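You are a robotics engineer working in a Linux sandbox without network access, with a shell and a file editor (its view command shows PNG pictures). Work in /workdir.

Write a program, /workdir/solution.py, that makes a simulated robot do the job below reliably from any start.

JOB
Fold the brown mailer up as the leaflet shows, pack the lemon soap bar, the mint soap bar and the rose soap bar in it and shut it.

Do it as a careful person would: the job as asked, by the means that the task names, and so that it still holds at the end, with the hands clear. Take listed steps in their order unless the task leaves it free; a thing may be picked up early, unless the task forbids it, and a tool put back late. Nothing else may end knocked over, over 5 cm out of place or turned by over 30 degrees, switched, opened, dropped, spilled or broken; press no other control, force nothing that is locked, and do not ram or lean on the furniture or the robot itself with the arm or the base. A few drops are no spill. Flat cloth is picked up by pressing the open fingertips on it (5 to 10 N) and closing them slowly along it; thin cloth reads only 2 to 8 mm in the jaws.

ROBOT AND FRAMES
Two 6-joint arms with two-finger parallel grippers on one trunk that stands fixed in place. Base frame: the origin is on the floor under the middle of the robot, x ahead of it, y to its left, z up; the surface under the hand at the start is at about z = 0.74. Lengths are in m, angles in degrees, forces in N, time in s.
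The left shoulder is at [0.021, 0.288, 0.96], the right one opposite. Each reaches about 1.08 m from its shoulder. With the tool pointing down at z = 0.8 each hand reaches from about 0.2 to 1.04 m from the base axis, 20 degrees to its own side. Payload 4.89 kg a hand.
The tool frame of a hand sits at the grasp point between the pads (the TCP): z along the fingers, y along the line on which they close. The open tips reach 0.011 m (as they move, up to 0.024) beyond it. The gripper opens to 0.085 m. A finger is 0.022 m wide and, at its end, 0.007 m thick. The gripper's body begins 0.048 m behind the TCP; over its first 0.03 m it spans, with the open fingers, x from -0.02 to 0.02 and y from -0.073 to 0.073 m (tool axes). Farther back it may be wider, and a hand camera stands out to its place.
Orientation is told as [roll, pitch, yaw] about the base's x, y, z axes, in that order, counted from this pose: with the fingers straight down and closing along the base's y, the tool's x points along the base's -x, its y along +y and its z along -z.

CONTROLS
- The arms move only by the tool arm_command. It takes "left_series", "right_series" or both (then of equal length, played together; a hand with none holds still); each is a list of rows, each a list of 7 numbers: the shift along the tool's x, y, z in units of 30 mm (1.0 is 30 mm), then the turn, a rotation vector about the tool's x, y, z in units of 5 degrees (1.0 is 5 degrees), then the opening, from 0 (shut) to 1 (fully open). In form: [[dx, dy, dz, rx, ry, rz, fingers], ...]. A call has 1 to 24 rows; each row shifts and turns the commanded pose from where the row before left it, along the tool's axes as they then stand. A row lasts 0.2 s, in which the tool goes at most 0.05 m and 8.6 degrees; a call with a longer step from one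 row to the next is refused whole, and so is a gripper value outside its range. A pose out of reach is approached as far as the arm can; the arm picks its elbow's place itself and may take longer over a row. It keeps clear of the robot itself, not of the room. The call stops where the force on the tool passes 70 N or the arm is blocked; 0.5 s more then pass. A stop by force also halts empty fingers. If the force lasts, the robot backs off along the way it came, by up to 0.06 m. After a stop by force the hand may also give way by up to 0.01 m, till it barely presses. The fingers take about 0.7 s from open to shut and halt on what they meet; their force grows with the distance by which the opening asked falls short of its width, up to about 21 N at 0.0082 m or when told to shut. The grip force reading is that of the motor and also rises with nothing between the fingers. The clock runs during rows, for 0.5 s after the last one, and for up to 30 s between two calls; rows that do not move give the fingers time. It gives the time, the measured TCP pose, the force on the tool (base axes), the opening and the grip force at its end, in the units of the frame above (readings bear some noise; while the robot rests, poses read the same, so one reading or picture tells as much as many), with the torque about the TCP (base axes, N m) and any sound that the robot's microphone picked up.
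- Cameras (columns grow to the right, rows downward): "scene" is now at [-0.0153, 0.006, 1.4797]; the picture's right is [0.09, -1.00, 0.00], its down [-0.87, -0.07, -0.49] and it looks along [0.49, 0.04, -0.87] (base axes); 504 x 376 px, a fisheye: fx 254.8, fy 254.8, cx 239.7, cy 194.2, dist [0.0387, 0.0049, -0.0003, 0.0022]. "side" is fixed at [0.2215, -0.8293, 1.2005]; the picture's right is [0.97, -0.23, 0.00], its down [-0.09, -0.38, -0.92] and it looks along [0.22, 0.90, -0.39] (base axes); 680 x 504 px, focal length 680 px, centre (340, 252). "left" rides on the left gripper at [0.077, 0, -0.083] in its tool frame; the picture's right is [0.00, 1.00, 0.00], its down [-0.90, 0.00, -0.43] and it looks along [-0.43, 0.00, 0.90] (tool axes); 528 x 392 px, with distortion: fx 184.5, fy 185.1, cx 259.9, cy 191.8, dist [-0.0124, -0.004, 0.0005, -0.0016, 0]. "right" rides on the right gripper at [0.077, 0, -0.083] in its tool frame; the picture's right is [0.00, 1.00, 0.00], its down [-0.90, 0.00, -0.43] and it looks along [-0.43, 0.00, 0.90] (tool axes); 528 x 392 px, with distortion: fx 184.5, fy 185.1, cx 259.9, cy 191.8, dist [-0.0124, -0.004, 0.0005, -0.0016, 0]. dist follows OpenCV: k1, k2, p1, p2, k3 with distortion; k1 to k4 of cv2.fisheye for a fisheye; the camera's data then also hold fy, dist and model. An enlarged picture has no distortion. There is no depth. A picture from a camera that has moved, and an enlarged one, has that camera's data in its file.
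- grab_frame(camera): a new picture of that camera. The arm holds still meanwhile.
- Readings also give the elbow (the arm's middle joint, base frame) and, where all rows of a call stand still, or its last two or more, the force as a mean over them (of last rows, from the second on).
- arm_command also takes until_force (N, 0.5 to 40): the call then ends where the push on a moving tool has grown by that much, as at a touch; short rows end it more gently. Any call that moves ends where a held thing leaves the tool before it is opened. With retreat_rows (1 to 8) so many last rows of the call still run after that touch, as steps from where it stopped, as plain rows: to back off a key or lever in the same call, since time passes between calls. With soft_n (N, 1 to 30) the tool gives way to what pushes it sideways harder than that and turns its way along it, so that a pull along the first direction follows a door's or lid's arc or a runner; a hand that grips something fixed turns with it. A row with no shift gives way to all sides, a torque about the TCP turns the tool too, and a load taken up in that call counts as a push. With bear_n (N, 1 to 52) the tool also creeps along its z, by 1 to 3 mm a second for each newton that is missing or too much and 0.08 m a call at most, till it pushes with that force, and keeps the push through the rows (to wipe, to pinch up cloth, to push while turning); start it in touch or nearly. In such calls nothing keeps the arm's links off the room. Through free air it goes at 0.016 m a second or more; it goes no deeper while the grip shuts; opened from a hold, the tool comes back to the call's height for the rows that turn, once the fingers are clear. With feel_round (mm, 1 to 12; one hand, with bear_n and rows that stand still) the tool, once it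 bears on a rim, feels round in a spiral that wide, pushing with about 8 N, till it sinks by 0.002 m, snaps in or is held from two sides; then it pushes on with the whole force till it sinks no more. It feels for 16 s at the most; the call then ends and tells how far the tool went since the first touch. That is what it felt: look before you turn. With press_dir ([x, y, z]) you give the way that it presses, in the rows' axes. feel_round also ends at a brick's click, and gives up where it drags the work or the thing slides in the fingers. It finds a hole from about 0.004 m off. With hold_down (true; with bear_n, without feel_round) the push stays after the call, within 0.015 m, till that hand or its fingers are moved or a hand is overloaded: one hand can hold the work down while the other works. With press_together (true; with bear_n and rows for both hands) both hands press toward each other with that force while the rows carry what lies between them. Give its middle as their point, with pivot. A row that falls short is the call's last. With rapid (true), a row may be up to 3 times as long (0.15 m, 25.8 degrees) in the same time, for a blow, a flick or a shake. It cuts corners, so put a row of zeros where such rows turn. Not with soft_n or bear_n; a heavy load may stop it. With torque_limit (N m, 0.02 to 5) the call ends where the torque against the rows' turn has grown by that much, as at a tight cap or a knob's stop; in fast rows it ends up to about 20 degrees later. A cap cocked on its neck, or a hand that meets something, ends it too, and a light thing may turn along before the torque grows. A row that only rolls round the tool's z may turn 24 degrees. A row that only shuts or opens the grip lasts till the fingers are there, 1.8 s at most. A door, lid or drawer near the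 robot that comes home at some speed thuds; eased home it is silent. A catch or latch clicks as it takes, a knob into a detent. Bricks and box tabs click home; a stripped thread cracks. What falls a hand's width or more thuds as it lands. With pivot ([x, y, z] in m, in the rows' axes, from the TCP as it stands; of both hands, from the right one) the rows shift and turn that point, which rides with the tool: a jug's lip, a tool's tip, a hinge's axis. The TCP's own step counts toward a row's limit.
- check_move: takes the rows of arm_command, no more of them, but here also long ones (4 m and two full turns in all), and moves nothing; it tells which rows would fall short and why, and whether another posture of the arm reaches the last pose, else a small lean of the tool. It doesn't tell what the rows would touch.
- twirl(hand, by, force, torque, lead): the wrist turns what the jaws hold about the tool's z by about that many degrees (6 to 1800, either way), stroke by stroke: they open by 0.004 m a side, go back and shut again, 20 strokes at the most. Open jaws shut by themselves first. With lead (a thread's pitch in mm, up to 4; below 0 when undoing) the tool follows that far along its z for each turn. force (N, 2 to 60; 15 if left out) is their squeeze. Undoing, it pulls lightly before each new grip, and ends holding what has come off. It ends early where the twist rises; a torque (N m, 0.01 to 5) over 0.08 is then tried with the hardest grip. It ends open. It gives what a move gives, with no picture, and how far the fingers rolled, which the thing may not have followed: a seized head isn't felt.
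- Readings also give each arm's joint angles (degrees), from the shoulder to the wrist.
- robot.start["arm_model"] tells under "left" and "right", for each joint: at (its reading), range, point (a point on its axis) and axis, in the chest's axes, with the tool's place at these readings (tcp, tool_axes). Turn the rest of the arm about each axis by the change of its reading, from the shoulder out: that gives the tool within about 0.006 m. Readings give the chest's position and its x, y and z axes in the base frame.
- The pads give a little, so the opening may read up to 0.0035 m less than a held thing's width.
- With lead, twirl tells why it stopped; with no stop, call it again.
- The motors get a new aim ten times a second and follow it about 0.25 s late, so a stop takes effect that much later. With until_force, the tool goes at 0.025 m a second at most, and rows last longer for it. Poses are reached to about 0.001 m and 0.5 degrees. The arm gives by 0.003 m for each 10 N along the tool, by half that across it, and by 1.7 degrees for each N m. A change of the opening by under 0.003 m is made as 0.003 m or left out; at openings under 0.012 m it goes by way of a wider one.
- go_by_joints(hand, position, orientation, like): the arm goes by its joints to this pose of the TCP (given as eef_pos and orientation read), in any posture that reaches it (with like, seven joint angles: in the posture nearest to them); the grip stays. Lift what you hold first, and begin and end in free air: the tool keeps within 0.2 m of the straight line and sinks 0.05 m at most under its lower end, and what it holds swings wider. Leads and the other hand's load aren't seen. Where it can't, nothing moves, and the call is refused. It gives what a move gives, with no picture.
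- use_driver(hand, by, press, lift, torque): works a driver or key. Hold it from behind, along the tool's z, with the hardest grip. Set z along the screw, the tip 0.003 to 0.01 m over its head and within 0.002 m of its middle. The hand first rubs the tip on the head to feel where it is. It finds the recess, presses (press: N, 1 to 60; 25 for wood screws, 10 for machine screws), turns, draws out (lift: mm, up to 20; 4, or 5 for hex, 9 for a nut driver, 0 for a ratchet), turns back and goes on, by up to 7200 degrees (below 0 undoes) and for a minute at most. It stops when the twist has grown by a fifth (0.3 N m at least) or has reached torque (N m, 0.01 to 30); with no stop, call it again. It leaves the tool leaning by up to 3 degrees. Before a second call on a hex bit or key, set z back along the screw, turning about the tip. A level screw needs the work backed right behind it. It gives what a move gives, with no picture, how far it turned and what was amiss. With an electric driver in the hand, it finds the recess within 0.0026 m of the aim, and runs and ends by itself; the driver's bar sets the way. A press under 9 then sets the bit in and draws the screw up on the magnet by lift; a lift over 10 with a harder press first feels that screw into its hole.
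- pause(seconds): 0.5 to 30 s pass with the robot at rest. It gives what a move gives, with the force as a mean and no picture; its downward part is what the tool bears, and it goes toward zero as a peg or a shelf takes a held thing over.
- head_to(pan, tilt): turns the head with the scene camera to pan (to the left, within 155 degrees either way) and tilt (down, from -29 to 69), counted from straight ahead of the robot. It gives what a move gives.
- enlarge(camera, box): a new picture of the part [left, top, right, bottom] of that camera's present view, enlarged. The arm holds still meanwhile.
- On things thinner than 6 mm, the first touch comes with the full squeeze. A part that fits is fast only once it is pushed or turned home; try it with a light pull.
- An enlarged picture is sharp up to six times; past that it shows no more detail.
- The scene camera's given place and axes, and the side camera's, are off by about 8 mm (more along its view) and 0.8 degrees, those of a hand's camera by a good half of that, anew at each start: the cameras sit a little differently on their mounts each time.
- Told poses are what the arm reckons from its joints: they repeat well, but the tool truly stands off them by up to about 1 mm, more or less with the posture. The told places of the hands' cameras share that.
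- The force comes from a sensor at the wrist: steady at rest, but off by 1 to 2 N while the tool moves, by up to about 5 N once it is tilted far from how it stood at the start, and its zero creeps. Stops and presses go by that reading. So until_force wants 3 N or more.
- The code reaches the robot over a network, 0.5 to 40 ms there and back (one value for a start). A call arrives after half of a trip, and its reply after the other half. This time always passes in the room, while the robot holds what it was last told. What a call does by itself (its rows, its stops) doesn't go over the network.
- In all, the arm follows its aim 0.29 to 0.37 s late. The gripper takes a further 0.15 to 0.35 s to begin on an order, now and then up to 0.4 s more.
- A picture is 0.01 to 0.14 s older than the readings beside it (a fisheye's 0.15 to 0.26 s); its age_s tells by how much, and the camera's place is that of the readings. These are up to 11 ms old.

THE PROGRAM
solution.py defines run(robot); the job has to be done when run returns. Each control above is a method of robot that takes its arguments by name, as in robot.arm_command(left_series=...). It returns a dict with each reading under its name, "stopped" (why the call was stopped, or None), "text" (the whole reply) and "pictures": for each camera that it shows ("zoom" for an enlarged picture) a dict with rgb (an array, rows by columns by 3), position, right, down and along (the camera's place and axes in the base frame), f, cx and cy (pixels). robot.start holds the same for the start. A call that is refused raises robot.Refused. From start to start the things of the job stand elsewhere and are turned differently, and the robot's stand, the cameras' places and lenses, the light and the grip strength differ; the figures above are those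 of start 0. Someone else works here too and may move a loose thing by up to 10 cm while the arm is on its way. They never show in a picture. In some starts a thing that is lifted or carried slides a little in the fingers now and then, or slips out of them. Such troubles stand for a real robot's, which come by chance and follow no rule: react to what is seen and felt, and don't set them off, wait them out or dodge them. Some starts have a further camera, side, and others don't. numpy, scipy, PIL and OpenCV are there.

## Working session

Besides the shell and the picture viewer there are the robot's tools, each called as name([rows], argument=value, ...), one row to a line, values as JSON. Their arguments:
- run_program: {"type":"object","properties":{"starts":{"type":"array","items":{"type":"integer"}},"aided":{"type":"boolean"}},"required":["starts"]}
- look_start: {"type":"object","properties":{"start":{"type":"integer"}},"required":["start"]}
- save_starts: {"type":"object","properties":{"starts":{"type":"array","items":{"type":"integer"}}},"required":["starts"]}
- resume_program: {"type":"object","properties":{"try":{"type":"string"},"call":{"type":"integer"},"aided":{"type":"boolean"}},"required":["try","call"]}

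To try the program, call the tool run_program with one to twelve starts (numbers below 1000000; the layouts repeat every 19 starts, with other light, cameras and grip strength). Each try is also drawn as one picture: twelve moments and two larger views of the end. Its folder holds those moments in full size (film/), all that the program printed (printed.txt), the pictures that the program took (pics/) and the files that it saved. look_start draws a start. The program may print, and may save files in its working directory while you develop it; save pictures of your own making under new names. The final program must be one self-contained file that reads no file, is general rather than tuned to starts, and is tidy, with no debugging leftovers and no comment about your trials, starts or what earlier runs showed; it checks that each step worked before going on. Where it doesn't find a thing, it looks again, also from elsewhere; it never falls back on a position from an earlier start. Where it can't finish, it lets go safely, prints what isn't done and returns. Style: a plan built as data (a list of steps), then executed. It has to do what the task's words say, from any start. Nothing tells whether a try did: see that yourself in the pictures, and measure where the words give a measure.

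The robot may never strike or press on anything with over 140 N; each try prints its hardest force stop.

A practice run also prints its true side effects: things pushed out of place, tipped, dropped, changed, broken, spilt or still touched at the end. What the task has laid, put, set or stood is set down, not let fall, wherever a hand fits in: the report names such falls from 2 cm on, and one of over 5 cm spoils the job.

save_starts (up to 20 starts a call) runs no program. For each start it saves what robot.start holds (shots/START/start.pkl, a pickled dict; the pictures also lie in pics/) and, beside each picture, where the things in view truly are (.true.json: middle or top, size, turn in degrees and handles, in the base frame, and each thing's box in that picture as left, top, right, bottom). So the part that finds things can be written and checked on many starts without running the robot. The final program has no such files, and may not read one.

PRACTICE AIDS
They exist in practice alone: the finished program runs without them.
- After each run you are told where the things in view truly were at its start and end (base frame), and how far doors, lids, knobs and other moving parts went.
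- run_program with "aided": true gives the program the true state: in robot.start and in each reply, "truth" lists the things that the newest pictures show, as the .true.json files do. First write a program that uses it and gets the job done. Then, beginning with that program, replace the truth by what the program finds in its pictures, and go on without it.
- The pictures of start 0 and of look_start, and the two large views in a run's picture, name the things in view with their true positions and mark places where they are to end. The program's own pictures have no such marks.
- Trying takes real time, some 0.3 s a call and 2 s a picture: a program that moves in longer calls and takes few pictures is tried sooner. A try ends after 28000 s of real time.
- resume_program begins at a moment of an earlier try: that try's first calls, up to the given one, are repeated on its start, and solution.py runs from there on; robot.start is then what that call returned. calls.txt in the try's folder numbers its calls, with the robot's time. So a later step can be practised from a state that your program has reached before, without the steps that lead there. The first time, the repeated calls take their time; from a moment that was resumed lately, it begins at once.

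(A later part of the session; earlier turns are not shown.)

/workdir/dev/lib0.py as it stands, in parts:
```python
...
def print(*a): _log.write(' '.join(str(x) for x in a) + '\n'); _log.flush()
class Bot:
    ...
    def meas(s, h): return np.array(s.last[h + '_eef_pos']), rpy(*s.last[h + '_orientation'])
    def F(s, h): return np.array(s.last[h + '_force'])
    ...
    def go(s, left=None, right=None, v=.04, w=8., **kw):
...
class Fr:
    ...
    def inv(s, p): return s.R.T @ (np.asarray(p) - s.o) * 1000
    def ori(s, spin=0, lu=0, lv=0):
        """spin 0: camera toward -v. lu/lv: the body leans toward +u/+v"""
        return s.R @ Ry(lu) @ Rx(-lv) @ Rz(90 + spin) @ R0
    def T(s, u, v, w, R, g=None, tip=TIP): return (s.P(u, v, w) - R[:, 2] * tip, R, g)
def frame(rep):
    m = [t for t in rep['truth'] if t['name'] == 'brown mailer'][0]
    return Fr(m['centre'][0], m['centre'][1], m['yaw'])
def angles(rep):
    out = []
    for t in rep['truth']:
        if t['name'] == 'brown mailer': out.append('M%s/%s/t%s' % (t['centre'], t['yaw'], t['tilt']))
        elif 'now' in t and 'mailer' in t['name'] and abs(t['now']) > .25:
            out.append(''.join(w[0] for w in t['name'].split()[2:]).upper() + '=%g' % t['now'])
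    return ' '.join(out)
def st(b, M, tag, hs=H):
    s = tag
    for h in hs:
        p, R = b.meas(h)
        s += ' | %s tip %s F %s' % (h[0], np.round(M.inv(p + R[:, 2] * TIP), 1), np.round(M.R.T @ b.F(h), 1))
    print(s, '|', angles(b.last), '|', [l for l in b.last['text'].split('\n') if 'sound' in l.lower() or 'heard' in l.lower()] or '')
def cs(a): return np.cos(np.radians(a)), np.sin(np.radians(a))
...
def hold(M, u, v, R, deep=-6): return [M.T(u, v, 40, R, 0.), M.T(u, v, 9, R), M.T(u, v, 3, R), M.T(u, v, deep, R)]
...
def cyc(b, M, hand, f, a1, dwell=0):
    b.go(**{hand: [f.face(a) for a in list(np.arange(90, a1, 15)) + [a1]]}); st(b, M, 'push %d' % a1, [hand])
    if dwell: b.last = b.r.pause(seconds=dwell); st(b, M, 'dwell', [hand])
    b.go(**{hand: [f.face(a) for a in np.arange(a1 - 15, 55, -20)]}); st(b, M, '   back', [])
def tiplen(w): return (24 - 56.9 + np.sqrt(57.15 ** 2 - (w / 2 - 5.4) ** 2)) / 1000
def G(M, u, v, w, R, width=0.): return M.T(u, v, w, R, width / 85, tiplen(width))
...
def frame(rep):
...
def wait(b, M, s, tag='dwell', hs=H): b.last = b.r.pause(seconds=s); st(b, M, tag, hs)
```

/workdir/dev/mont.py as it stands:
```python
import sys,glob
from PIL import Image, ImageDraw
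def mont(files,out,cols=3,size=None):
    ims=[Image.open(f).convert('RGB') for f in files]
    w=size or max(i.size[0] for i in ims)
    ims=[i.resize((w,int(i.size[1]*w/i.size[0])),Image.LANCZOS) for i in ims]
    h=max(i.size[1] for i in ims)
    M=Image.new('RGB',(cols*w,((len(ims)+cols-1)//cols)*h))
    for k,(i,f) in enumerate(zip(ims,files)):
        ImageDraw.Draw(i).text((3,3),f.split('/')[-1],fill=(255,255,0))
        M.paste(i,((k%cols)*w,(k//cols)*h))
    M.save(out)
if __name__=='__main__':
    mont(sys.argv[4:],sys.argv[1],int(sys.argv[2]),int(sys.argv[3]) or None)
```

```bash
cd /workdir; cat > dev/e4.py <<'EOF'
def ang(b, name):
    for t in b.last['truth']:
        if t['name'] == 'brown mailer ' + name: return t['now']
def trial(b, M, tag, R, half, w0, Ft, g=0., top=11):
    L = 62.8; d = np.array([0, -1.]); h = np.array([25, -51.7])
    def at(r, w): return G(M, *(h + d * (r + half)), w, R, g)
    def f(): return float((M.R.T @ b.F('right'))[:2] @ d)
    b.go(right=[at(L + 5, 7), at(L + 5, w0), at(L - 2, w0)])
    r = L - 2; k = 2.2
    for i in range(3):
        if abs(f() - Ft) < 1.5: break
        r -= np.clip((Ft - f()) / k, -3, 3.5); b.go(right=[at(r, w0)])
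    F0 = M.R.T @ b.F('right'); p, RR = b.meas('right'); tip = M.inv(p + RR[:, 2] * tiplen(g))
    b.go(right=[at(r * cs(a)[0], max(w0, 0) * 0 + w0 * (1 - a / top) + r * cs(a)[1]) for a in (3, 7, top)])
    print(tag, 'w0', w0, 'Ft', Ft, 'pre %.1f' % (L - r), 'tip', np.round(tip, 1), 'F0', np.round(F0, 1), 'F1', np.round(M.R.T @ b.F('right'), 1), 'FW', ang(b, 'front wall'), 'yaw %.1f' % frame(b.last).yaw, np.round(M.inv(frame(b.last).o), 1))
    b.go(right=[at(r + 1, 6), at(L + 5, 7)])
def run(robot):
    b = Bot(robot); M = frame(b.last)
    RL = M.ori(0, lu=-25, lv=12); R = M.ori(0)
    b.go(left=[M.T(20, 35, 150, RL, 0.)] + hold(M, 20, 35, RL, -9), right=[M.T(120, -130, 200, R, 0.), M.T(25, -130, 60, R, 0.), M.T(25, -130, 15, R, 0.)]); st(b, M, 'down')
    for w0, Ft in ((0, 10), (-1.5, 10), (.8, 10), (-1.5, 6), (-1.5, 14)): trial(b, M, 'x', R, 11, w0, Ft)
    for lv in (-3, 3): trial(b, M, 'x lv%d' % lv, M.ori(0, lv=lv), 11, -.5, 10)
    for lu in (3, 8): trial(b, M, 'x lu%d' % lu, M.ori(0, lu=lu), 11, -.5, 10)
    R = M.ori(90)
    b.go(right=[M.T(25, -130, 15, R, 0.)])
    for w0, Ft in ((0, 10), (-1.5, 10), (.8, 10), (-1.5, 6), (-1.5, 14)): trial(b, M, 'y', R, 7, w0, Ft)
    for lv in (-3, 3): trial(b, M, 'y lv%d' % lv, M.ori(90, lv=lv), 7, -.5, 10)
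    for lu in (8,): trial(b, M, 'y lu%d' % lu, M.ori(90, lu=lu), 7, .5, 10)
    b.go(right=[M.T(25, -130, 100, R, 0.)], left=[M.T(20, 35, 20, RL), M.T(-60, 0, 120, RL)])
EOF
cat dev/lib0.py dev/e4.py > solution.py
```

```text
(no output)
```

run_program(starts=[0], aided=true)

```text
start 0: the program ran to its end; ended at 112 s after 104 calls; force stops 16, the hardest at 70 N; side effects: none; picture: runs/013_start0/film.png
truly, at the start (base frame, m): brown mailer middle [0.353, -0.044, 0.741], turned -96.0 degrees; lemon soap bar middle [0.58, 0.125, 0.748], turned -33.0 degrees; brown mailer inside top [0.357, -0.044, 0.743], turned -96.0 degrees; mint soap bar middle [0.478, -0.254, 0.748], turned 62.0 degrees; rose soap bar middle [0.59, -0.301, 0.748], turned -170.0 degrees; filter housing middle [0.565, -0.503, 0.789], turned -90.0 degrees; blue button middle [0.52, 0.23, 0.747], turned -90.0 degrees; red ringed valve middle [0.45, 0.23, 0.774], turned -90.0 degrees; brown mailer left lid wing middle [0.528, 0.044, 0.741], turned to 0.0 degrees (shut 90.0, open 0.0); filter housing middle [0.475, -0.503, 0.789], turned -90.0 degrees; brown mailer left back ear middle [0.446, 0.06, 0.741], turned to 0.0 degrees (shut 90.0, open 0.0); red button middle [0.52, 0.288, 0.747], turned -90.0 degrees; blue ringed valve middle [0.45, 0.288, 0.774], turned -90.0 degrees; brown mailer left inner wall middle [0.373, 0.149, 0.741], turned to -0.0 degrees (shut 90.0, open 0.0); brown mailer left wall top middle [0.37, 0.115, 0.741], turned to -0.0 degrees (shut 90.0, open 0.0); brown mailer left outer wall middle [0.366, 0.081, 0.741], turned to -0.0 degrees (shut 90.0, open 0.0)
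truly, at the end (base frame, m): brown mailer middle [0.368, -0.044, 0.741], turned -97.0 degrees; lemon soap bar middle [0.58, 0.125, 0.748], turned -33.0 degrees; brown mailer inside top [0.372, -0.045, 0.743], turned -97.0 degrees; mint soap bar middle [0.478, -0.254, 0.748], turned 62.0 degrees; rose soap bar middle [0.59, -0.301, 0.748], turned -170.0 degrees; brown mailer front wall middle [0.286, -0.035, 0.742], turned to 0.4 degrees (shut 90.0, open 0.0); brown mailer right front ear middle [0.274, -0.147, 0.742], turned to 0.0 degrees (shut 90.0, open 0.0); brown mailer left outer wall middle [0.382, 0.08, 0.742], turned to 0.0 degrees (shut 90.0, open 0.0); brown mailer left front ear middle [0.3, 0.077, 0.742], turned to 0.0 degrees (shut 90.0, open 0.0); brown mailer left wall top middle [0.386, 0.115, 0.742], turned to 0.0 degrees (shut 90.0, open 0.0); brown mailer left back ear middle [0.462, 0.058, 0.742], turned to 0.0 degrees (shut 90.0, open 0.0); brown mailer back wall middle [0.451, -0.054, 0.742], turned to 0.0 degrees (shut 90.0, open 0.0); brown mailer left inner wall middle [0.39, 0.148, 0.742], turned to -0.0 degrees (shut 90.0, open 0.0); brown mailer right outer wall middle [0.354, -0.168, 0.742], turned to 0.0 degrees (shut 90.0, open 0.0); brown mailer right wall top middle [0.35, -0.203, 0.742], turned to -0.0 degrees (shut 90.0, open 0.0); brown mailer left lid wing middle [0.543, 0.042, 0.742], turned to 0.0 degrees (shut 90.0, open 0.0)
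truly, parts that move: brown mailer left lid wing turns from 90 (shut) to 0 (open) degrees: 0 at the start, 0 to 0 on the way, 0 at the end; brown mailer left back ear turns from 90 (shut) to 0 (open) degrees: 0 at the start, 0 to 0 on the way, 0 at the end; brown mailer left inner wall turns from 90 (shut) to 0 (open) degrees: -0 at the start, -0 to -0 on the way, -0 at the end; brown mailer left wall top turns from 90 (shut) to 0 (open) degrees: -0 at the start, -0 to -0 on the way, 0 at the end; brown mailer left outer wall turns from 90 (shut) to 0 (open) degrees: -0 at the start, -0 to -0 on the way, 0 at the end; brown mailer back wall turns from 90 (shut) to 0 (open) degrees: 0.1 at the start, 0 to 0.8 on the way, 0 at the end; brown mailer front wall turns from 90 (shut) to 0 (open) degrees: -0 at the start, -0 to 6.7 on the way, 0.4 at the end; brown mailer right front ear turns from 90 (shut) to 0 (open) degrees: -0 at the start, -0 to -0 on the way, 0 at the end
```

```bash
cd /workdir; dev/l
```

```text
runs/013_start0
down | l tip [20.4 34.8  4.9] F [-5.2 -9.  36.1] | r tip [  24.7 -130.7   15.4] F [ 0.3 -0.5  0.6] | M[0.353, -0.044, 0.741]/-96.0/t0 | 
x w0 0 Ft 10 pre 6.0 tip [  25.4 -123.4    0.4] F0 [ 1.2 -9.4  1.8] F1 [ 1.4 -7.5 -1.4] FW 6.7 yaw -95.9 [0.6 2.2 0. ]
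STOPPED stopped in row 3 (right hand): the force on the tool passed its limit at 70 N (the readings are from after the
STOPPED stopped in row 1 (right hand): the force on the tool passed its limit at 70 N (the readings are from after the
STOPPED stopped in row 1 (right hand): the force on the tool passed its limit at 70 N (the readings are from after the
x w0 -1.5 Ft 10 pre 12.5 tip [  24.6 -114.1    0. ] F0 [-0.1 -4.   6. ] F1 [-0.2  0.1 -0.1] FW 0.5 yaw -96.6 [-0.4 12.5  0. ]
x w0 0.8 Ft 10 pre 12.5 tip [  24.5 -114.1    0.3] F0 [0.5 0.3 0.5] F1 [-0.  -0.6 -0.3] FW 0.5 yaw -96.7 [-0.4 12.7  0. ]
x w0 -1.5 Ft 6 pre 5.3 tip [  24.6 -122.2    0.3] F0 [ 1.5 -4.9  7.9] F1 [-0.2  0.4  0.3] FW 0.5 yaw -96.7 [-0.4 12.7  0. ]
STOPPED stopped in row 3 (right hand): the force on the tool passed its limit at 70 N (the readings are from after the
STOPPED stopped in row 1 (right hand): the force on the tool passed its limit at 70 N (the readings are from after the
STOPPED stopped in row 1 (right hand): the force on the tool passed its limit at 70 N (the readings are from after the
x w0 -1.5 Ft 14 pre 12.5 tip [  25.  -113.7    0.3] F0 [ 0.7 -0.8  1.9] F1 [ 0.4 -0.2  0. ] FW 0.5 yaw -96.6 [-0.6 12.9  0. ]
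STOPPED stopped in row 3 (right hand): the force on the tool passed its limit at 70 N (the readings are from after the
STOPPED stopped in row 1 (right hand): the force on the tool passed its limit at 70 N (the readings are from after the
x lv-3 w0 -0.5 Ft 10 pre 11.9 tip [  26.  -114.7    0.9] F0 [ 0.3 -0.2  0.7] F1 [-0.1 -0.7  0.3] FW 0.5 yaw -96.6 [-0.7 13.1  0. ]
STOPPED stopped in row 3 (right hand): the force on the tool passed its limit at 70 N (the readings are from after the
STOPPED stopped in row 1 (right hand): the force on the tool passed its limit at 70 N (the readings are from after the
x lv3 w0 -0.5 Ft 10 pre 12.5 tip [  25.1 -113.3    0.9] F0 [-0.  -1.9  7. ] F1 [0.1 0.  0.7] FW 0.5 yaw -96.6 [-0.7 13.7  0. ]
x lu3 w0 -0.5 Ft 10 pre 12.2 tip [  25.4 -113.1    0.3] F0 [ 0.1 -1.3  4.3] F1 [-0.1  0.8  0.1] FW 0.5 yaw -96.6 [-0.8 13.6  0. ]
x lu8 w0 -0.5 Ft 10 pre 11.5 tip [  25.3 -113.9    0.8] F0 [ 0.6 -2.3  3.4] F1 [ 0.4 -0.1 -0.9] FW 0.5 yaw -96.6 [-0.9 13.8  0. ]
y w0 0 Ft 10 pre 12.5 tip [  24.5 -108.6    0.2] F0 [-0.4 -0.4 -0.2] F1 [0.1 0.5 0.1] FW 0.5 yaw -96.6 [-0.9 13.8  0. ]
STOPPED stopped in row 3 (right hand): the force on the tool passed its limit at 70 N (the readings are from after the
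STOPPED stopped in row 1 (right hand): the force on the tool passed its limit at 70 N (the readings are from after the
y w0 -1.5 Ft 10 pre 12.3 tip [  24.9 -110.4    0.2] F0 [ 1.8 -3.6  6.8] F1 [ 0.4 -0.4  0.2] FW 0.5 yaw -96.6 [-0.8 13.8  0. ]
y w0 0.8 Ft 10 pre 12.5 tip [  25.3 -109.2    0.7] F0 [-0.2 -1.  -0.1] F1 [-0.2 -0.1  0. ] FW 0.5 yaw -96.6 [-0.8 13.8  0. ]
STOPPED stopped in row 3 (right hand): the force on the tool passed its limit at 70 N (the readings are from after the
STOPPED stopped in row 1 (right hand): the force on the tool passed its limit at 70 N (the readings are from after the
y w0 -1.5 Ft 6 pre 9.7 tip [  24.9 -112.     0.3] F0 [ 1.2 -4.8  7.3] F1 [-0.2  0.1 -1.1] FW 0.5 yaw -96.5 [-1.  14.1  0. ]
STOPPED stopped in row 3 (right hand): the force on the tool passed its limit at 70 N (the readings are from after the
y w0 -1.5 Ft 14 pre 12.5 tip [  25.  -109.4    0.3] F0 [ 2.1 -2.8  8. ] F1 [ 0.3 -0.5 -0.2] FW 0.4 yaw -96.5 [-1.  14.2  0. ]
y lv-3 w0 -0.5 Ft 10 pre 12.4 tip [  25.2 -109.9    0.2] F0 [ 1.5 -2.6  4.8] F1 [-0.   0.4  0. ] FW 0.4 yaw -96.5 [-1.  14.3  0. ]
y lv3 w0 -0.5 Ft 10 pre 12.3 tip [  24.6 -109.9    0.4] F0 [ 0.7 -2.4  4.3] F1 [-0.1 -0.2 -0.6] FW 0.4 yaw -96.6 [-1.  14.4  0. ]
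STOPPED stopped in row 4 (right hand): the force on the tool passed its limit at 70 N (the readings are from after the
y lu8 w0 0.5 Ft 10 pre 12.5 tip [  26.1 -109.9    1.7] F0 [ 1.1 -3.5  5.5] F1 [ 0.6  0.1 -0.9] FW 0.4 yaw -96.5 [-1.1 14.8  0. ]
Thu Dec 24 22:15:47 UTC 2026
```

```bash
cd /workdir; cat > dev/e4.py <<'EOF'
def ang(b, name):
    for t in b.last['truth']:
        if t['name'] == 'brown mailer ' + name: return t['now']
def trial(b, tag, ori, half, w0, Ft, g=0., top=13, holdt=0):
    M = frame(b.last); R = M.ori(*ori)
    L = 62.8; d = np.array([0, -1.]); h = np.array([25, -51.7])
    def at(r, w): return G(M, *(h + d * (r + half)), w, R, g)
    def f(): return float((M.R.T @ b.F('right'))[:2] @ d)
    def tip(): p, RR = b.meas('right'); return M.inv(p + RR[:, 2] * tiplen(g))
    b.go(right=[at(L + 4, 7), at(L + 4, 3), at(L + 2, 1.5), at(L + 1, .7), at(L, 0), at(L - 1, w0 / 2), at(L - 2, w0), at(L - 3, w0)])
    r = L - 3; k = 2.2
    for i in range(3):
        if abs(f() - Ft) < 1.5: break
        r -= np.clip((Ft - f()) / k, -3, 3.5); b.go(right=[at(r, w0)])
    F0 = M.R.T @ b.F('right'); t0 = tip()
    b.go(right=[at(r * cs(a)[0], r * cs(a)[1]) for a in (3, 8, top)])
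    def off():
        a = ang(b, 'front wall'); t = tip(); return '%.1f(%.1f)' % (a, t[2] - 1.35 - L * cs(a)[1])
    s = off(); F1 = M.R.T @ b.F('right')
    for i in range(holdt):
        b.last = b.r.pause(seconds=1); s += ' ' + off()
    print(tag, 'w0', w0, 'Ft', Ft, 'pre %.1f' % (L - r), 'tip', np.round(t0, 1), 'F0', np.round(F0, 1), 'F1', np.round(F1, 1), 'FW', s, 'yaw %.1f' % frame(b.last).yaw, 'hold %.0f' % b.F('left')[2])
    b.go(right=[at(r + 1, 6), at(L + 5, 7)])
    if b.F('left')[2] < 20: rehold(b)
def rehold(b):
    M = frame(b.last); RL = M.ori(0, lu=-25, lv=12)
    b.go(left=hold(M, 20, 10, RL, -9)[1:])
def run(robot):
    b = Bot(robot); M = frame(b.last)
    RL = M.ori(0, lu=-25, lv=12); R = M.ori(0)
    b.go(left=[M.T(20, 10, 150, RL, 0.)] + hold(M, 20, 10, RL, -9), right=[M.T(120, -130, 200, R, 0.), M.T(25, -130, 60, R, 0.), M.T(25, -130, 15, R, 0.)]); st(b, M, 'down')
    for w0, Ft in ((0, 10), (-.7, 10), (.8, 10), (-.7, 6), (-.7, 14)): trial(b, 'x', (0,), 11, w0, Ft, holdt=3)
    for lv in (-3, 3): trial(b, 'x lv%d' % lv, (0, 0, lv), 11, .3, 10, holdt=1)
    R = M.ori(90)
    b.go(right=[M.T(25, -130, 15, R, 0.)])
    for w0, Ft in ((0, 10), (-.7, 10), (.8, 10), (-.7, 6)): trial(b, 'y', (90,), 7, w0, Ft, holdt=3)
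    for lv in (-4, 4, 10): trial(b, 'y lv%d' % lv, (90, 0, lv), 7, .1 + abs(lv) * .1, 10, holdt=1)
    b.go(right=[M.T(25, -130, 100, R, 0.)], left=[M.T(20, 10, 20, RL), M.T(-60, 0, 120, RL)])
EOF
cat dev/lib0.py dev/e4.py > solution.py
```

```text
(no output)
```

run_program(starts=[0], aided=true)

```text
start 0: the program ran to its end; ended at 132 s after 92 calls; force stops 0; side effects: none; picture: runs/014_start0/film.png
truly, at the start (base frame, m): brown mailer middle [0.353, -0.044, 0.741], turned -96.0 degrees; lemon soap bar middle [0.58, 0.125, 0.748], turned -33.0 degrees; brown mailer inside top [0.357, -0.044, 0.743], turned -96.0 degrees; mint soap bar middle [0.478, -0.254, 0.748], turned 62.0 degrees; rose soap bar middle [0.59, -0.301, 0.748], turned -170.0 degrees; filter housing middle [0.565, -0.503, 0.789], turned -90.0 degrees; blue button middle [0.52, 0.23, 0.747], turned -90.0 degrees; red ringed valve middle [0.45, 0.23, 0.774], turned -90.0 degrees; brown mailer left lid wing middle [0.528, 0.044, 0.741], turned to 0.0 degrees (shut 90.0, open 0.0); filter housing middle [0.475, -0.503, 0.789], turned -90.0 degrees; brown mailer left back ear middle [0.446, 0.06, 0.741], turned to 0.0 degrees (shut 90.0, open 0.0); red button middle [0.52, 0.288, 0.747], turned -90.0 degrees; blue ringed valve middle [0.45, 0.288, 0.774], turned -90.0 degrees; brown mailer left inner wall middle [0.373, 0.149, 0.741], turned to -0.0 degrees (shut 90.0, open 0.0); brown mailer left wall top middle [0.37, 0.115, 0.741], turned to -0.0 degrees (shut 90.0, open 0.0); brown mailer left outer wall middle [0.366, 0.081, 0.741], turned to -0.0 degrees (shut 90.0, open 0.0)
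truly, at the end (base frame, m): brown mailer middle [0.356, -0.044, 0.742], turned -95.0 degrees; lemon soap bar middle [0.58, 0.125, 0.748], turned -33.0 degrees; brown mailer inside top [0.36, -0.044, 0.743], turned -95.0 degrees; mint soap bar middle [0.478, -0.254, 0.748], turned 62.0 degrees; rose soap bar middle [0.59, -0.301, 0.748], turned -170.0 degrees; brown mailer front wall middle [0.274, -0.037, 0.742], turned to 0.6 degrees (shut 90.0, open 0.0); brown mailer left outer wall middle [0.367, 0.081, 0.742], turned to 0.0 degrees (shut 90.0, open 0.0); brown mailer right front ear middle [0.266, -0.149, 0.742], turned to 0.0 degrees (shut 90.0, open 0.0); brown mailer left back ear middle [0.447, 0.061, 0.742], turned to 0.0 degrees (shut 90.0, open 0.0); brown mailer left wall top middle [0.369, 0.115, 0.742], turned to -0.0 degrees (shut 90.0, open 0.0); brown mailer left front ear middle [0.284, 0.075, 0.742], turned to -0.0 degrees (shut 90.0, open 0.0); brown mailer back wall middle [0.439, -0.051, 0.742], turned to 0.0 degrees (shut 90.0, open 0.0); brown mailer left inner wall middle [0.372, 0.149, 0.742], turned to -0.0 degrees (shut 90.0, open 0.0); brown mailer right outer wall middle [0.346, -0.169, 0.742], turned to 0.0 degrees (shut 90.0, open 0.0); brown mailer left lid wing middle [0.529, 0.047, 0.742], turned to -0.0 degrees (shut 90.0, open 0.0); brown mailer lid middle [0.52, -0.058, 0.742], turned to -0.0 degrees (shut 90.0, open 0.0)
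truly, parts that move: brown mailer left lid wing turns from 90 (shut) to 0 (open) degrees: 0 at the start, 0 to 0 on the way, -0 at the end; brown mailer left back ear turns from 90 (shut) to 0 (open) degrees: 0 at the start, 0 to 0 on the way, 0 at the end; brown mailer left inner wall turns from 90 (shut) to 0 (open) degrees: -0 at the start, -0 to -0 on the way, -0 at the end; brown mailer left wall top turns from 90 (shut) to 0 (open) degrees: -0 at the start, -0 to -0 on the way, -0 at the end; brown mailer left outer wall turns from 90 (shut) to 0 (open) degrees: -0 at the start, -0 to -0 on the way, 0 at the end; brown mailer front wall turns from 90 (shut) to 0 (open) degrees: 0 at the start, 0 to 11.2 on the way, 0.6 at the end; brown mailer back wall turns from 90 (shut) to 0 (open) degrees: 0 at the start, 0 to 0 on the way, 0 at the end; brown mailer right front ear turns from 90 (shut) to 0 (open) degrees: 0 at the start, 0 to 0 on the way, 0 at the end
```

```bash
cd /workdir; dev/l
```

```text
runs/014_start0
down | l tip [20.6 10.   4.9] F [-3.1 -8.2 35.6] | r tip [  24.6 -130.9   15.4] F [0.3 0.7 0.4] | M[0.354, -0.044, 0.741]/-96.0/t0 | 
x w0 0 Ft 10 pre 5.7 tip [  25.2 -123.7    0.4] F0 [  0.2 -10.    1.7] F1 [ 0.3 -9.7 -1.7] FW 10.4(-0.8) 10.4(-0.8) 10.4(-0.8) 10.4(-0.8) yaw -95.6 hold 34
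x w0 -0.7 Ft 10 pre 3.8 tip [  24.8 -124.8    0.3] F0 [-1.  -9.2  3.8] F1 [-2.1 -8.1 -2. ] FW 11.0(-1.3) 11.0(-1.3) 11.0(-1.3) 11.0(-1.3) yaw -95.5 hold 33
x w0 0.8 Ft 10 pre 4.5 tip [  24.8 -125.1    0.4] F0 [ -1.5 -11.5   1.8] F1 [ -1.2 -12.1  -1.5] FW 11.1(-1.3) 11.1(-1.3) 11.1(-1.3) 11.1(-1.3) yaw -95.3 hold 33
x w0 -0.7 Ft 6 pre 3.0 tip [  24.3 -125.     0.3] F0 [-2.1 -6.2  3.5] F1 [-1.8 -9.3 -1.8] FW 10.9(-1.0) 11.0(-1.1) 11.0(-1.1) 11.0(-1.1) yaw -95.3 hold 33
x w0 -0.7 Ft 14 pre 5.2 tip [  24.4 -125.1    0.3] F0 [ -1.3 -15.1   5.8] F1 [ -2.1 -12.7  -1.3] FW 10.7(-1.3) 10.7(-1.3) 10.7(-1.3) 10.7(-1.3) yaw -95.1 hold 32
x lv-3 w0 0.3 Ft 10 pre 4.6 tip [  25.1 -124.8    0.6] F0 [  2.2 -11.3   5.3] F1 [ -2.7 -13.3  -1. ] FW 10.3(-0.8) 10.3(-0.8) yaw -95.0 hold 32
x lv3 w0 0.3 Ft 10 pre 3.0 tip [  24.9 -125.5    0.7] F0 [ 1.3 -8.6  4.7] F1 [-2.9 -8.9 -1.7] FW 10.8(-1.0) 10.8(-0.9) yaw -94.9 hold 32
y w0 0 Ft 10 pre 5.8 tip [  24.8 -119.3    0.2] F0 [ -1.2 -10.    1.4] F1 [ -1.1 -10.9  -1.5] FW 11.1(-1.3) 11.1(-1.3) 11.1(-1.3) 11.1(-1.3) yaw -94.9 hold 32
y w0 -0.7 Ft 10 pre 5.8 tip [  24.7 -119.4    0.3] F0 [ -1.5 -10.    4.2] F1 [ -2.4 -11.   -0.3] FW 11.2(-1.6) 11.2(-1.6) 11.2(-1.5) 11.2(-1.5) yaw -94.8 hold 32
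y w0 0.8 Ft 10 pre 6.0 tip [  24.2 -119.2    0. ] F0 [ -1.5 -10.9  -0.2] F1 [-1.7 -9.9 -1.6] FW 10.9(-1.3) 10.9(-1.2) 10.9(-1.2) 10.9(-1.2) yaw -94.8 hold 31
y w0 -0.7 Ft 6 pre 3.9 tip [  24.4 -119.8    0.2] F0 [ 1.5 -5.6  4.1] F1 [ 1.4 -5.3 -2.5] FW 10.4(-0.9) 10.4(-0.9) 10.4(-0.9) 10.4(-0.9) yaw -94.8 hold 32
y lv-4 w0 0.5 Ft 10 pre 5.9 tip [  24.7 -119.     0.4] F0 [ -2.8 -10.1   0.8] F1 [ -1.6 -10.5  -1.6] FW 10.8(-0.9) 10.8(-0.9) yaw -94.8 hold 32
y lv4 w0 0.5 Ft 10 pre 5.6 tip [  24.9 -119.3    0.4] F0 [ 0.8 -8.9  1.6] F1 [-3.  -7.5 -2. ] FW 10.8(-1.3) 10.8(-1.4) yaw -94.8 hold 31
y lv10 w0 1.1 Ft 10 pre 6.2 tip [  24.5 -119.6    0.9] F0 [-3.  -9.7  2.8] F1 [ -2.1 -11.3  -0.7] FW 10.4(-1.1) 10.4(-1.0) yaw -94.7 hold 31
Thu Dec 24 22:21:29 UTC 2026
```

```bash
cd /workdir; cat >> dev/lib0.py <<'EOF'
def ang(b, name):
    for t in b.last['truth']:
        if t['name'] == 'brown mailer ' + name: return t['now']
def snap(b, box=(170, 150, 510, 480), cam='side'):
    print('   snap', angles(b.r.enlarge(camera=cam, box=list(box))))
class Panel:
    """panel hinged at h (u,v), reaching L along d, worked by a closed finger whose face is half from its middle"""
    def __init__(s, b, M, hand, h, d, L, R, half): s.b, s.M, s.hand, s.h, s.d, s.L, s.R, s.half = b, M, hand, np.array(h, float), np.array(d, float), L, R, half
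    def at(s, r, w, R=None):
        R = s.R if R is None else R
        z = s.M.R.T @ R[:, 2]; sn = z[:2] @ s.d; c = np.sqrt(1 - sn * sn)
        return s.M.T(*(s.h + s.d * (r + s.half * c)), w + s.half * sn, R, 0.)
    def go(s, way, **kw): return s.b.go(**{s.hand: way}, **kw)
    def push(s): return float((s.M.R.T @ s.b.F(s.hand))[:2] @ s.d)
    def lift(s, Ft=10, top=50):
        L = s.L; at = s.at; r = L - 3
        s.go([at(L + 5, 25), at(L + 5, 7), at(L + 4, 3), at(L + 2, 1.5), at(L + 1, .7), at(L, 0), at(L - 1, -.2), at(L - 2, -.3), at(r, -.3)])
        for i in range(4):
            if abs(s.push() - Ft) < 1.5: break
            r -= np.clip((Ft - s.push()) / 2.2, -3, 3.5); s.go([at(r, -.3)])
        st(s.b, s.M, 'edge pre %.1f' % (L - r), [s.hand])
        s.go([at((r + a / 40) * cs(a)[0], (r + a / 40) * cs(a)[1]) for a in [3, 8] + list(np.linspace(15, top, 4))])
        st(s.b, s.M, 'lifted', [s.hand]); s.r = r
    def off(s, top=50):
        s.go([s.at((s.r + 2) * cs(top - 12)[0], (s.r + 2) * cs(top - 12)[1]), s.at((s.L + 2) * cs(top - 24)[0], (s.L + 2) * cs(top - 24)[1]), s.at(s.L + 6, s.L * cs(top - 28)[1]), s.at(s.L + 5, 5)])
    def face(s, a, h=14):
        c, n = cs(a)
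        if a <= 90: return s.at(s.L * c + 1.35 * n, max(4, s.L * n - h))
        return s.at((s.L - h) * c + 1.35 * n, 1.35 + (s.L - h) * n - 1.35 * c)
EOF
cat > dev/e5.py <<'EOF'
def back_wall(b):
    M = frame(b.last)
    RL = M.ori(0, lu=-28, lv=-14); H3 = 214.2
    f = Panel(b, M, 'right', (10, H3), (0, 1), 59.8, M.ori(90, lv=-10), 7)
    b.go(left=[M.T(0, 132, 150, RL, 0.)] + hold(M, 0, 132, RL, -8), right=[M.T(150, 240, 200, f.R, 0.), f.at(65, 100), f.at(65, 30)])
    st(b, M, 'down')
    f.lift(top=55); f.off(55); st(b, M, 'off', [])
    RV = M.ori(90)
    f.go([f.at(f.L * cs(a)[0] + 1.35, max(4, f.L * cs(a)[1] - 6)) for a in (20, 35, 50, 65, 80, 95)]); st(b, M, 'a95', ['right'])
    f.go([f.at(30, 50), f.at(52, 45), G(M, 10, H3 + 55, 55, RV, 0), G(M, 10, H3 + 25, 66, RV, 70), G(M, 10, H3 + 25, 66, RV, 70), G(M, 10, H3 + 25, 66, RV, 70), G(M, 10, H3 + 22, 30, RV, 70)]); st(b, M, 'astride', ['right'])
    f.go([G(M, 10, H3 + 10, 31, RV, 50), G(M, 10, H3 + 3, 33, RV, 25), G(M, 10, H3, 33, RV, 0), G(M, 10, H3, 33, RV, 0), G(M, 10, H3, 33, RV, 0)]); st(b, M, 'pinch'); print(b.last['right_grip_width'], b.last['right_grasp_force'])
    RL = M.ori(0, lu=-30, lv=-10)
    b.go(left=[M.T(0, 132, 20, RL), M.T(-10, -20, 40, RL)] + hold(M, -10, -20, RL, -8)); st(b, M, 'rehold')
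    snap(b)
    def zz(h1, liddir, lean=0):
        c, n = cs(h1); c2, n2 = cs(liddir); c3, n3 = cs(90 - lean)
        return G(M, 10, 51.7 + 62.8 * c + 99.7 * c2 + 31.6 * c3, 1.35 + 62.8 * n + 99.7 * n2 + 31.6 * n3, M.ori(90, lv=lean), 0)
    b.go(right=[zz(a, a) for a in (3, 10, 20, 30)]); st(b, M, 'p30')
    b.go(right=[zz(a, a) for a in (40, 50, 60, 70, 80, 90, 98)]); st(b, M, 'p98')
    b.go(right=[zz(a, a, l) for a, l in ((85, 4), (70, 10), (55, 16), (42, 22), (32, 25))]); st(b, M, 'p32')
    b.go(right=[zz(42, 27, 25), zz(52, 27, 25), zz(62, 29, 25)]); st(b, M, 'z62')
    b.go(right=[zz(75, 33, 25), zz(90, 40, 25), zz(105, 48, 25), zz(118, 54, 25), zz(129, 58, 25)]); st(b, M, 'z129')
    snap(b)
    for dw in (3, 6, 12):
        wait(b, M, dw)
        b.go(right=[zz(115, 56, 25), zz(100, 54, 25), zz(88, 52, 25)]); st(b, M, 'z88')
        if dw < 10: b.go(right=[zz(100, 54, 25), zz(115, 56, 25), zz(129, 58, 25)])
    p = zz(88, 52, 25)
    b.go(right=[(p[0], p[1], .5), (p[0], p[1], .7), (p[0], p[1], .7), (p[0] - p[1][:, 2] * .05, p[1], .7)]); st(b, M, 'free')
    snap(b)
    b.go(left=[M.T(-10, -20, 20, RL)])
def front_wall(b):
    M = frame(b.last)
    RL = M.ori(0, lu=-30, lv=0)
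    f = Panel(b, M, 'right', (25, -51.7), (0, -1), 62.8, M.ori(0), 11)
    p = b.cmd['right']
    b.go(left=hold(M, -5, 20, RL, -9)[1:], right=[(p[0] + M.R @ [.12, 0, .03], p[1], 0.), M.T(140, -100, 200, f.R, 0.), f.at(70, 100), f.at(68, 30)])
    f.lift(); f.off(); st(b, M, 'off', [])
    f.go([f.face(a) for a in range(20, 91, 14)]); st(b, M, 'a90', ['right'])
    b.go(left=[M.T(-5, 20, 20, RL), M.T(-35, 25, 20, RL)] + hold(M, -35, 25, RL, -6)[1:], right=[f.face(45)]); st(b, M, 'rehold')
    for dw in (0, 2, 4, 8, 16): cyc(b, M, 'right', f, 132, dw)
    b.go(right=[f.at(60, 110)], left=[M.T(-35, 25, 20, RL), M.T(-60, 0, 120, RL)])
    snap(b)
def run(robot):
    b = Bot(robot)
    back_wall(b); print('END back', b.last['clock'])
    front_wall(b); print('END front', b.last['clock'])
EOF
cat dev/lib0.py dev/e5.py > solution.py
```

```text
(no output)
```

run_program(starts=[0], aided=true)

```text
start 0: the program ran to its end; ended at 125 s after 50 calls; force stops 0; side effects: none; picture: runs/015_start0/film.png
truly, at the start (base frame, m): brown mailer middle [0.353, -0.044, 0.741], turned -96.0 degrees; lemon soap bar middle [0.58, 0.125, 0.748], turned -33.0 degrees; brown mailer inside top [0.357, -0.044, 0.743], turned -96.0 degrees; mint soap bar middle [0.478, -0.254, 0.748], turned 62.0 degrees; rose soap bar middle [0.59, -0.301, 0.748], turned -170.0 degrees; filter housing middle [0.565, -0.503, 0.789], turned -90.0 degrees; blue button middle [0.52, 0.23, 0.747], turned -90.0 degrees; red ringed valve middle [0.45, 0.23, 0.774], turned -90.0 degrees; brown mailer left lid wing middle [0.528, 0.044, 0.741], turned to 0.0 degrees (shut 90.0, open 0.0); filter housing middle [0.475, -0.503, 0.789], turned -90.0 degrees; brown mailer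 left back ear middle [0.446, 0.06, 0.741], turned to 0.0 degrees (shut 90.0, open 0.0); red button middle [0.52, 0.288, 0.747], turned -90.0 degrees; blue ringed valve middle [0.45, 0.288, 0.774], turned -90.0 degrees; brown mailer left inner wall middle [0.373, 0.149, 0.741], turned to -0.0 degrees (shut 90.0, open 0.0); brown mailer left wall top middle [0.37, 0.115, 0.741], turned to -0.0 degrees (shut 90.0, open 0.0); brown mailer left outer wall middle [0.366, 0.081, 0.741], turned to -0.0 degrees (shut 90.0, open 0.0)
truly, at the end (base frame, m): brown mailer middle [0.372, -0.045, 0.741], turned -94.0 degrees; lemon soap bar middle [0.58, 0.125, 0.748], turned -33.0 degrees; brown mailer inside top [0.376, -0.045, 0.743], turned -94.0 degrees; mint soap bar middle [0.478, -0.254, 0.748], turned 62.0 degrees; rose soap bar middle [0.59, -0.301, 0.748], turned -170.0 degrees; brown mailer left front ear middle [0.315, 0.072, 0.768], turned to 0.0 degrees (shut 90.0, open 0.0); brown mailer front wall middle [0.306, -0.041, 0.769], turned to 63.4 degrees (shut 90.0, open 0.0); brown mailer left outer wall middle [0.38, 0.08, 0.742], turned to 0.1 degrees (shut 90.0, open 0.0); brown mailer left lid wing middle [0.501, 0.051, 0.826], turned to 0.4 degrees (shut 90.0, open 0.0); brown mailer left back ear middle [0.454, 0.062, 0.761], turned to 0.4 degrees (shut 90.0, open 0.0); brown mailer right front ear middle [0.299, -0.153, 0.768], turned to 0.0 degrees (shut 90.0, open 0.0); brown mailer left wall top middle [0.383, 0.114, 0.742], turned to -0.0 degrees (shut 90.0, open 0.0); brown mailer lid middle [0.493, -0.054, 0.826], turned to 25.1 degrees (shut 90.0, open 0.0); brown mailer back wall middle [0.447, -0.05, 0.761], turned to 39.0 degrees (shut 90.0,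 open 0.0); brown mailer left inner wall middle [0.385, 0.148, 0.742], turned to -0.0 degrees (shut 90.0, open 0.0); brown mailer tuck flap middle [0.529, -0.056, 0.895], turned to -4.6 degrees (shut 90.0, open 0.0)
truly, parts that move: brown mailer left lid wing turns from 90 (shut) to 0 (open) degrees: 0 at the start, 0 to 0.5 on the way, 0.4 at the end; brown mailer left back ear turns from 90 (shut) to 0 (open) degrees: 0 at the start, 0 to 0.5 on the way, 0.4 at the end; brown mailer left inner wall turns from 90 (shut) to 0 (open) degrees: -0 at the start, -0 to -0 on the way, -0 at the end; brown mailer left wall top turns from 90 (shut) to 0 (open) degrees: -0 at the start, -0 to -0 on the way, -0 at the end; brown mailer left outer wall turns from 90 (shut) to 0 (open) degrees: -0 at the start, -0 to 0.1 on the way, 0.1 at the end; brown mailer lid turns from 90 (shut) to 0 (open) degrees: 0.1 at the start, -0 to 54 on the way, 25.1 at the end; brown mailer back wall turns from 90 (shut) to 0 (open) degrees: -0 at the start, -0.1 to 93.5 on the way, 39 at the end; brown mailer tuck flap turns from 90 (shut) to 0 (open) degrees: -0 at the start, -37.3 to 95.3 on the way, -4.6 at the end
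```

```bash
cd /workdir; dev/l; python3 dev/mont.py pics/m.png 2 600 $(ls $(ls -d runs/* | tail -1)/pics/*zoom.png)
```

```text
runs/015_start0
down | l tip [  0.2 132.7   5.4] F [-3.7 -4.2 30.3] | r tip [  9.3 285.4  31.6] F [ 0.7 -0.2 -0.1] | M[0.354, -0.044, 0.742]/-96.0/t0 LLW=0.4 | 
edge pre 7.5 | r tip [  9.9 277.1   1.4] F [-1.2  9.1 -0.3] | M[0.354, -0.044, 0.742]/-96.0/t0 LLW=0.4 | 
lifted | r tip [ 10.1 254.5  46.5] F [0.2 6.4 3. ] | M[0.353, -0.044, 0.742]/-96.0/t0 TF=52.9 LLW=0.5 LBE=0.4 RLW=0.3 RBE=0.3 | 
off | M[0.353, -0.044, 0.742]/-96.0/t0 TF=23 LLW=0.5 LBE=0.4 RLW=0.3 RBE=0.3 | 
a95 | r tip [ 10.  217.4  55.8] F [0.9 2.3 2.7] | M[0.353, -0.044, 0.742]/-96.0/t0 TF=95.3 LLW=0.5 LBE=0.5 RLW=0.3 RBE=0.3 | 
astride | r tip [ 10.  235.3  21.7] F [-0.8  0.2  1. ] | M[0.354, -0.044, 0.742]/-96.0/t0 TF=47.8 LLW=0.5 LBE=0.5 RLW=0.3 RBE=0.3 | 
pinch | l tip [  0.4 132.7   5.4] F [-3.6 -4.1 30.2] | r tip [  9.8 214.7  33.1] F [0.1 4.6 1.8] | M[0.354, -0.044, 0.742]/-96.0/t0 TF=90.1 LLW=0.5 LBE=0.5 RLW=0.3 RBE=0.4 | 
0.0028 15.4
rehold | l tip [-10.3 -20.2   4.7] F [-3.6 -3.1 32.7] | r tip [  9.7 213.5  32.9] F [-0.4  1.1  1.7] | M[0.352, -0.044, 0.741]/-96.0/t0 TF=89.2 RLW=0.3 LLW=0.5 LBE=0.5 | 
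   snap M[0.352, -0.044, 0.741]/-96.0/t0 TF=89.2 RLW=0.3 LLW=0.5 LBE=0.5
p30 | l tip [-10.2 -20.1   4.6] F [-3.2 -1.8 32.6] | r tip [ 10.1 191.1 113.6] F [-3.7  0.5 -2.1] | M[0.352, -0.044, 0.741]/-96.0/t0 TF=55.7 L=10.8 BW=23.2 RLW=0.3 LBE=0.5 LLW=0.5 | 
p98 | l tip [-10.2 -20.1   4.6] F [-3.1 -1.6 32.5] | r tip [ 10.3  28.9 194.4] F [-0.4  2.3 -0.6] | M[0.352, -0.044, 0.741]/-96.0/t0 TF=-8.9 BW=93.5 L=6.4 LBE=0.5 LLW=0.5 RLW=0.3 | 
p32 | l tip [-10.2 -20.1   4.6] F [-2.4 -3.3 33. ] | r tip [ 10.2 202.2 116.5] F [-1.1 -0.4  1.4] | M[0.352, -0.044, 0.741]/-96.0/t0 TF=32 L=1.1 BW=31.3 LBE=0.5 RLW=0.3 | 
z62 | l tip [-10.2 -20.1   4.6] F [-3.3 -2.5 32.9] | r tip [ 10.4 185.7 137.7] F [0.9 7.6 7.2] | M[0.352, -0.044, 0.741]/-96.0/t0 TF=24.9 BW=40.4 L=1.1 LBE=0.5 RLW=0.3 | 
z129 | l tip [-10.2 -20.1   4.6] F [-2.5 -2.1 32.1] | r tip [  9.8  79.8 166.8] F [-2.5  2.4  7.6] | M[0.352, -0.044, 0.741]/-96.0/t0 TF=-36.5 L=52.2 BW=49.7 LBE=0.5 RLW=0.3 LLW=0.5 | 
   snap M[0.352, -0.044, 0.741]/-96.0/t0 TF=-36.5 L=52.2 BW=49.7 LBE=0.5 RLW=0.3 LLW=0.5
dwell | l tip [-10.2 -20.1   4.6] F [-3.  -2.6 32.2] | r tip [  9.8  79.6 166.5] F [-1.2  2.1  7.3] | M[0.352, -0.044, 0.741]/-96.0/t0 TF=-36.7 L=52.8 BW=49.4 LBE=0.5 RLW=0.3 LLW=0.5 | 
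z88 | l tip [-10.1 -20.1   4.8] F [-2.2 -3.3 33.7] | r tip [  9.8 126.9 169. ] F [-2.8 -3.9 -5.6] | M[0.352, -0.044, 0.742]/-96.0/t1 TF=-6.4 FW=0.7 L=15.3 BW=55.3 LBE=0.5 RLW=0.3 LLW=0.5 | 
dwell | l tip [-10.1 -20.    4.6] F [-2.4 -2.2 32.6] | r tip [  9.9  79.2 166.5] F [-1.2  1.9  7.1] | M[0.352, -0.044, 0.741]/-96.0/t0 TF=-37 FW=0.7 L=53.3 BW=49.1 LBE=0.5 RLW=0.3 LLW=0.5 | 
z88 | l tip [-10.1 -20.    4.8] F [-2.1 -3.  33.4] | r tip [ 10.  126.8 168.9] F [-3.6 -3.6 -6. ] | M[0.352, -0.044, 0.742]/-96.0/t0 TF=-6.9 FW=0.7 L=16.5 BW=54.9 LBE=0.5 RLW=0.3 LLW=0.5 | 
dwell | l tip [-10.  -19.8   4.6] F [-2.2 -1.8 32.3] | r tip [ 10.2  79.1 166.1] F [-2.   2.3  6.2] | M[0.352, -0.044, 0.741]/-96.0/t0 TF=-37.3 FW=0.7 L=54 BW=48.8 LBE=0.4 RLW=0.3 LLW=0.5 | 
z88 | l tip [ -9.9 -19.8   4.8] F [-2.1 -2.5 33. ] | r tip [ 10.3 127.  168.7] F [-2.4 -3.  -6.1] | M[0.352, -0.044, 0.742]/-96.0/t0 TF=-7 FW=0.7 L=16.7 BW=54.8 LBE=0.4 RLW=0.3 LLW=0.5 | 
free | l tip [ -9.9 -19.7   4.6] F [-1.9 -1.6 32.3] | r tip [ 10.8 149.5 216. ] F [-1.6  0.4  1.5] | M[0.352, -0.044, 0.741]/-96.0/t0 FW=0.7 TF=-4.7 BW=41.1 LBE=0.4 L=24.8 RBE=0.3 | 
   snap M[0.352, -0.044, 0.741]/-96.0/t0 FW=0.7 TF=-4.7 BW=41.1 LBE=0.4 L=24.8 RBE=0.3
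END back 62.1
edge pre 3.0 | r tip [  24.5 -124.9    0.2] F [ 0.9 -8.6  4.7] | M[0.352, -0.044, 0.741]/-96.0/t0 FW=0.6 BW=40.8 LBE=0.4 L=24.8 RBE=0.3 LLW=0.5 | 
lifted | r tip [  25.4 -105.    46.7] F [ 3.2 -7.1  1.7] | M[0.353, -0.044, 0.741]/-96.0/t0 BW=40.8 FW=47.2 LBE=0.4 L=24.8 RBE=0.3 LLW=0.5 | 
off | M[0.353, -0.044, 0.741]/-96.0/t0 BW=40.8 FW=19.5 LBE=0.4 L=24.8 RBE=0.3 LLW=0.5 | 
a90 | r tip [ 24.3 -63.9  50.2] F [-0.2 -2.7  0.6] | M[0.353, -0.044, 0.741]/-96.0/t0 FW=88.9 BW=40.8 LBE=0.4 L=24.8 RBE=0.3 LLW=0.5 | 
rehold | l tip [-35.4  25.3   3.2] F [-3.6 -1.8 23.5] | r tip [  24.6 -107.9   31.5] F [0.8 0.5 0.6] | M[0.371, -0.045, 0.741]/-94.0/t0 FW=42 BW=39.1 LBE=0.4 L=25.1 LLW=0.5 RBE=0.3 | 
push 132 | r tip [ 24.8 -31.5  40.3] F [ 1.4 -3.9  3.4] | M[0.371, -0.045, 0.741]/-94.0/t0 FW=107.5 BW=39.1 LBE=0.4 L=25.1 LLW=0.5 | 
   back | M[0.371, -0.045, 0.741]/-94.0/t0 FW=52.3 BW=39.1 LBE=0.4 L=25.1 LLW=0.5 | 
push 132 | r tip [ 24.4 -31.3  39.8] F [ 0.5 -4.2  3.2] | M[0.371, -0.045, 0.741]/-94.0/t0 FW=107.9 BW=39.1 LBE=0.4 L=25.1 LLW=0.5 | 
dwell | r tip [ 24.5 -31.2  39.7] F [ 0.4 -3.5  3.5] | M[0.371, -0.045, 0.741]/-94.0/t0 FW=107.9 BW=39.1 LBE=0.4 L=25.1 LLW=0.5 | 
   back | M[0.371, -0.045, 0.741]/-94.0/t0 FW=59.4 BW=39.1 LBE=0.4 L=25.1 LLW=0.5 | 
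push 132 | r tip [ 24.  -31.4  39.8] F [ 0.  -2.9  2.6] | M[0.371, -0.045, 0.741]/-94.0/t0 FW=107.9 BW=39.1 LBE=0.4 L=25.1 LLW=0.5 | 
dwell | r tip [ 24.1 -31.2  39.7] F [ 0.4 -2.6  2.6] | M[0.371, -0.045, 0.741]/-94.0/t0 FW=107.9 BW=39.1 LBE=0.4 L=25.1 LLW=0.5 | 
   back | M[0.371, -0.045, 0.741]/-94.0/t0 FW=62.5 BW=39.1 LBE=0.4 L=25.1 LLW=0.5 | 
push 132 | r tip [ 24.3 -31.   39.3] F [ 0.7 -3.2  3.2] | M[0.371, -0.045, 0.741]/-94.0/t0 FW=108.3 BW=39.1 LBE=0.4 L=25.1 LLW=0.5 | 
dwell | r tip [ 24.3 -31.1  39.1] F [ 1.1 -2.6  2.6] | M[0.371, -0.045, 0.741]/-94.0/t0 FW=108 BW=39.1 LBE=0.4 L=25.1 LLW=0.5 | 
   back | M[0.371, -0.045, 0.741]/-94.0/t0 FW=63.2 BW=39.1 LBE=0.4 L=25.1 LLW=0.5 | 
push 132 | r tip [ 24.6 -31.   40. ] F [-0.3 -2.8  3. ] | M[0.371, -0.045, 0.741]/-94.0/t0 FW=107.9 BW=39.1 LBE=0.4 L=25.1 LLW=0.5 | 
dwell | r tip [ 24.6 -30.8  39.7] F [ 0.8 -2.1  2.1] | M[0.372, -0.045, 0.741]/-94.0/t0 FW=108.1 BW=39 LBE=0.4 L=25.1 LLW=0.4 | 
   back | M[0.372, -0.045, 0.741]/-94.0/t0 FW=63.4 BW=39 LBE=0.4 L=25.1 LLW=0.4 | 
   snap M[0.372, -0.045, 0.741]/-94.0/t0 FW=63.4 LLW=0.4 LBE=0.4 L=25.1 BW=39 TF=-4.6
END front 125.1
014_zoom.png 021_zoom.png 034_zoom.png 065_zoom.png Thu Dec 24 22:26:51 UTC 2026
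```

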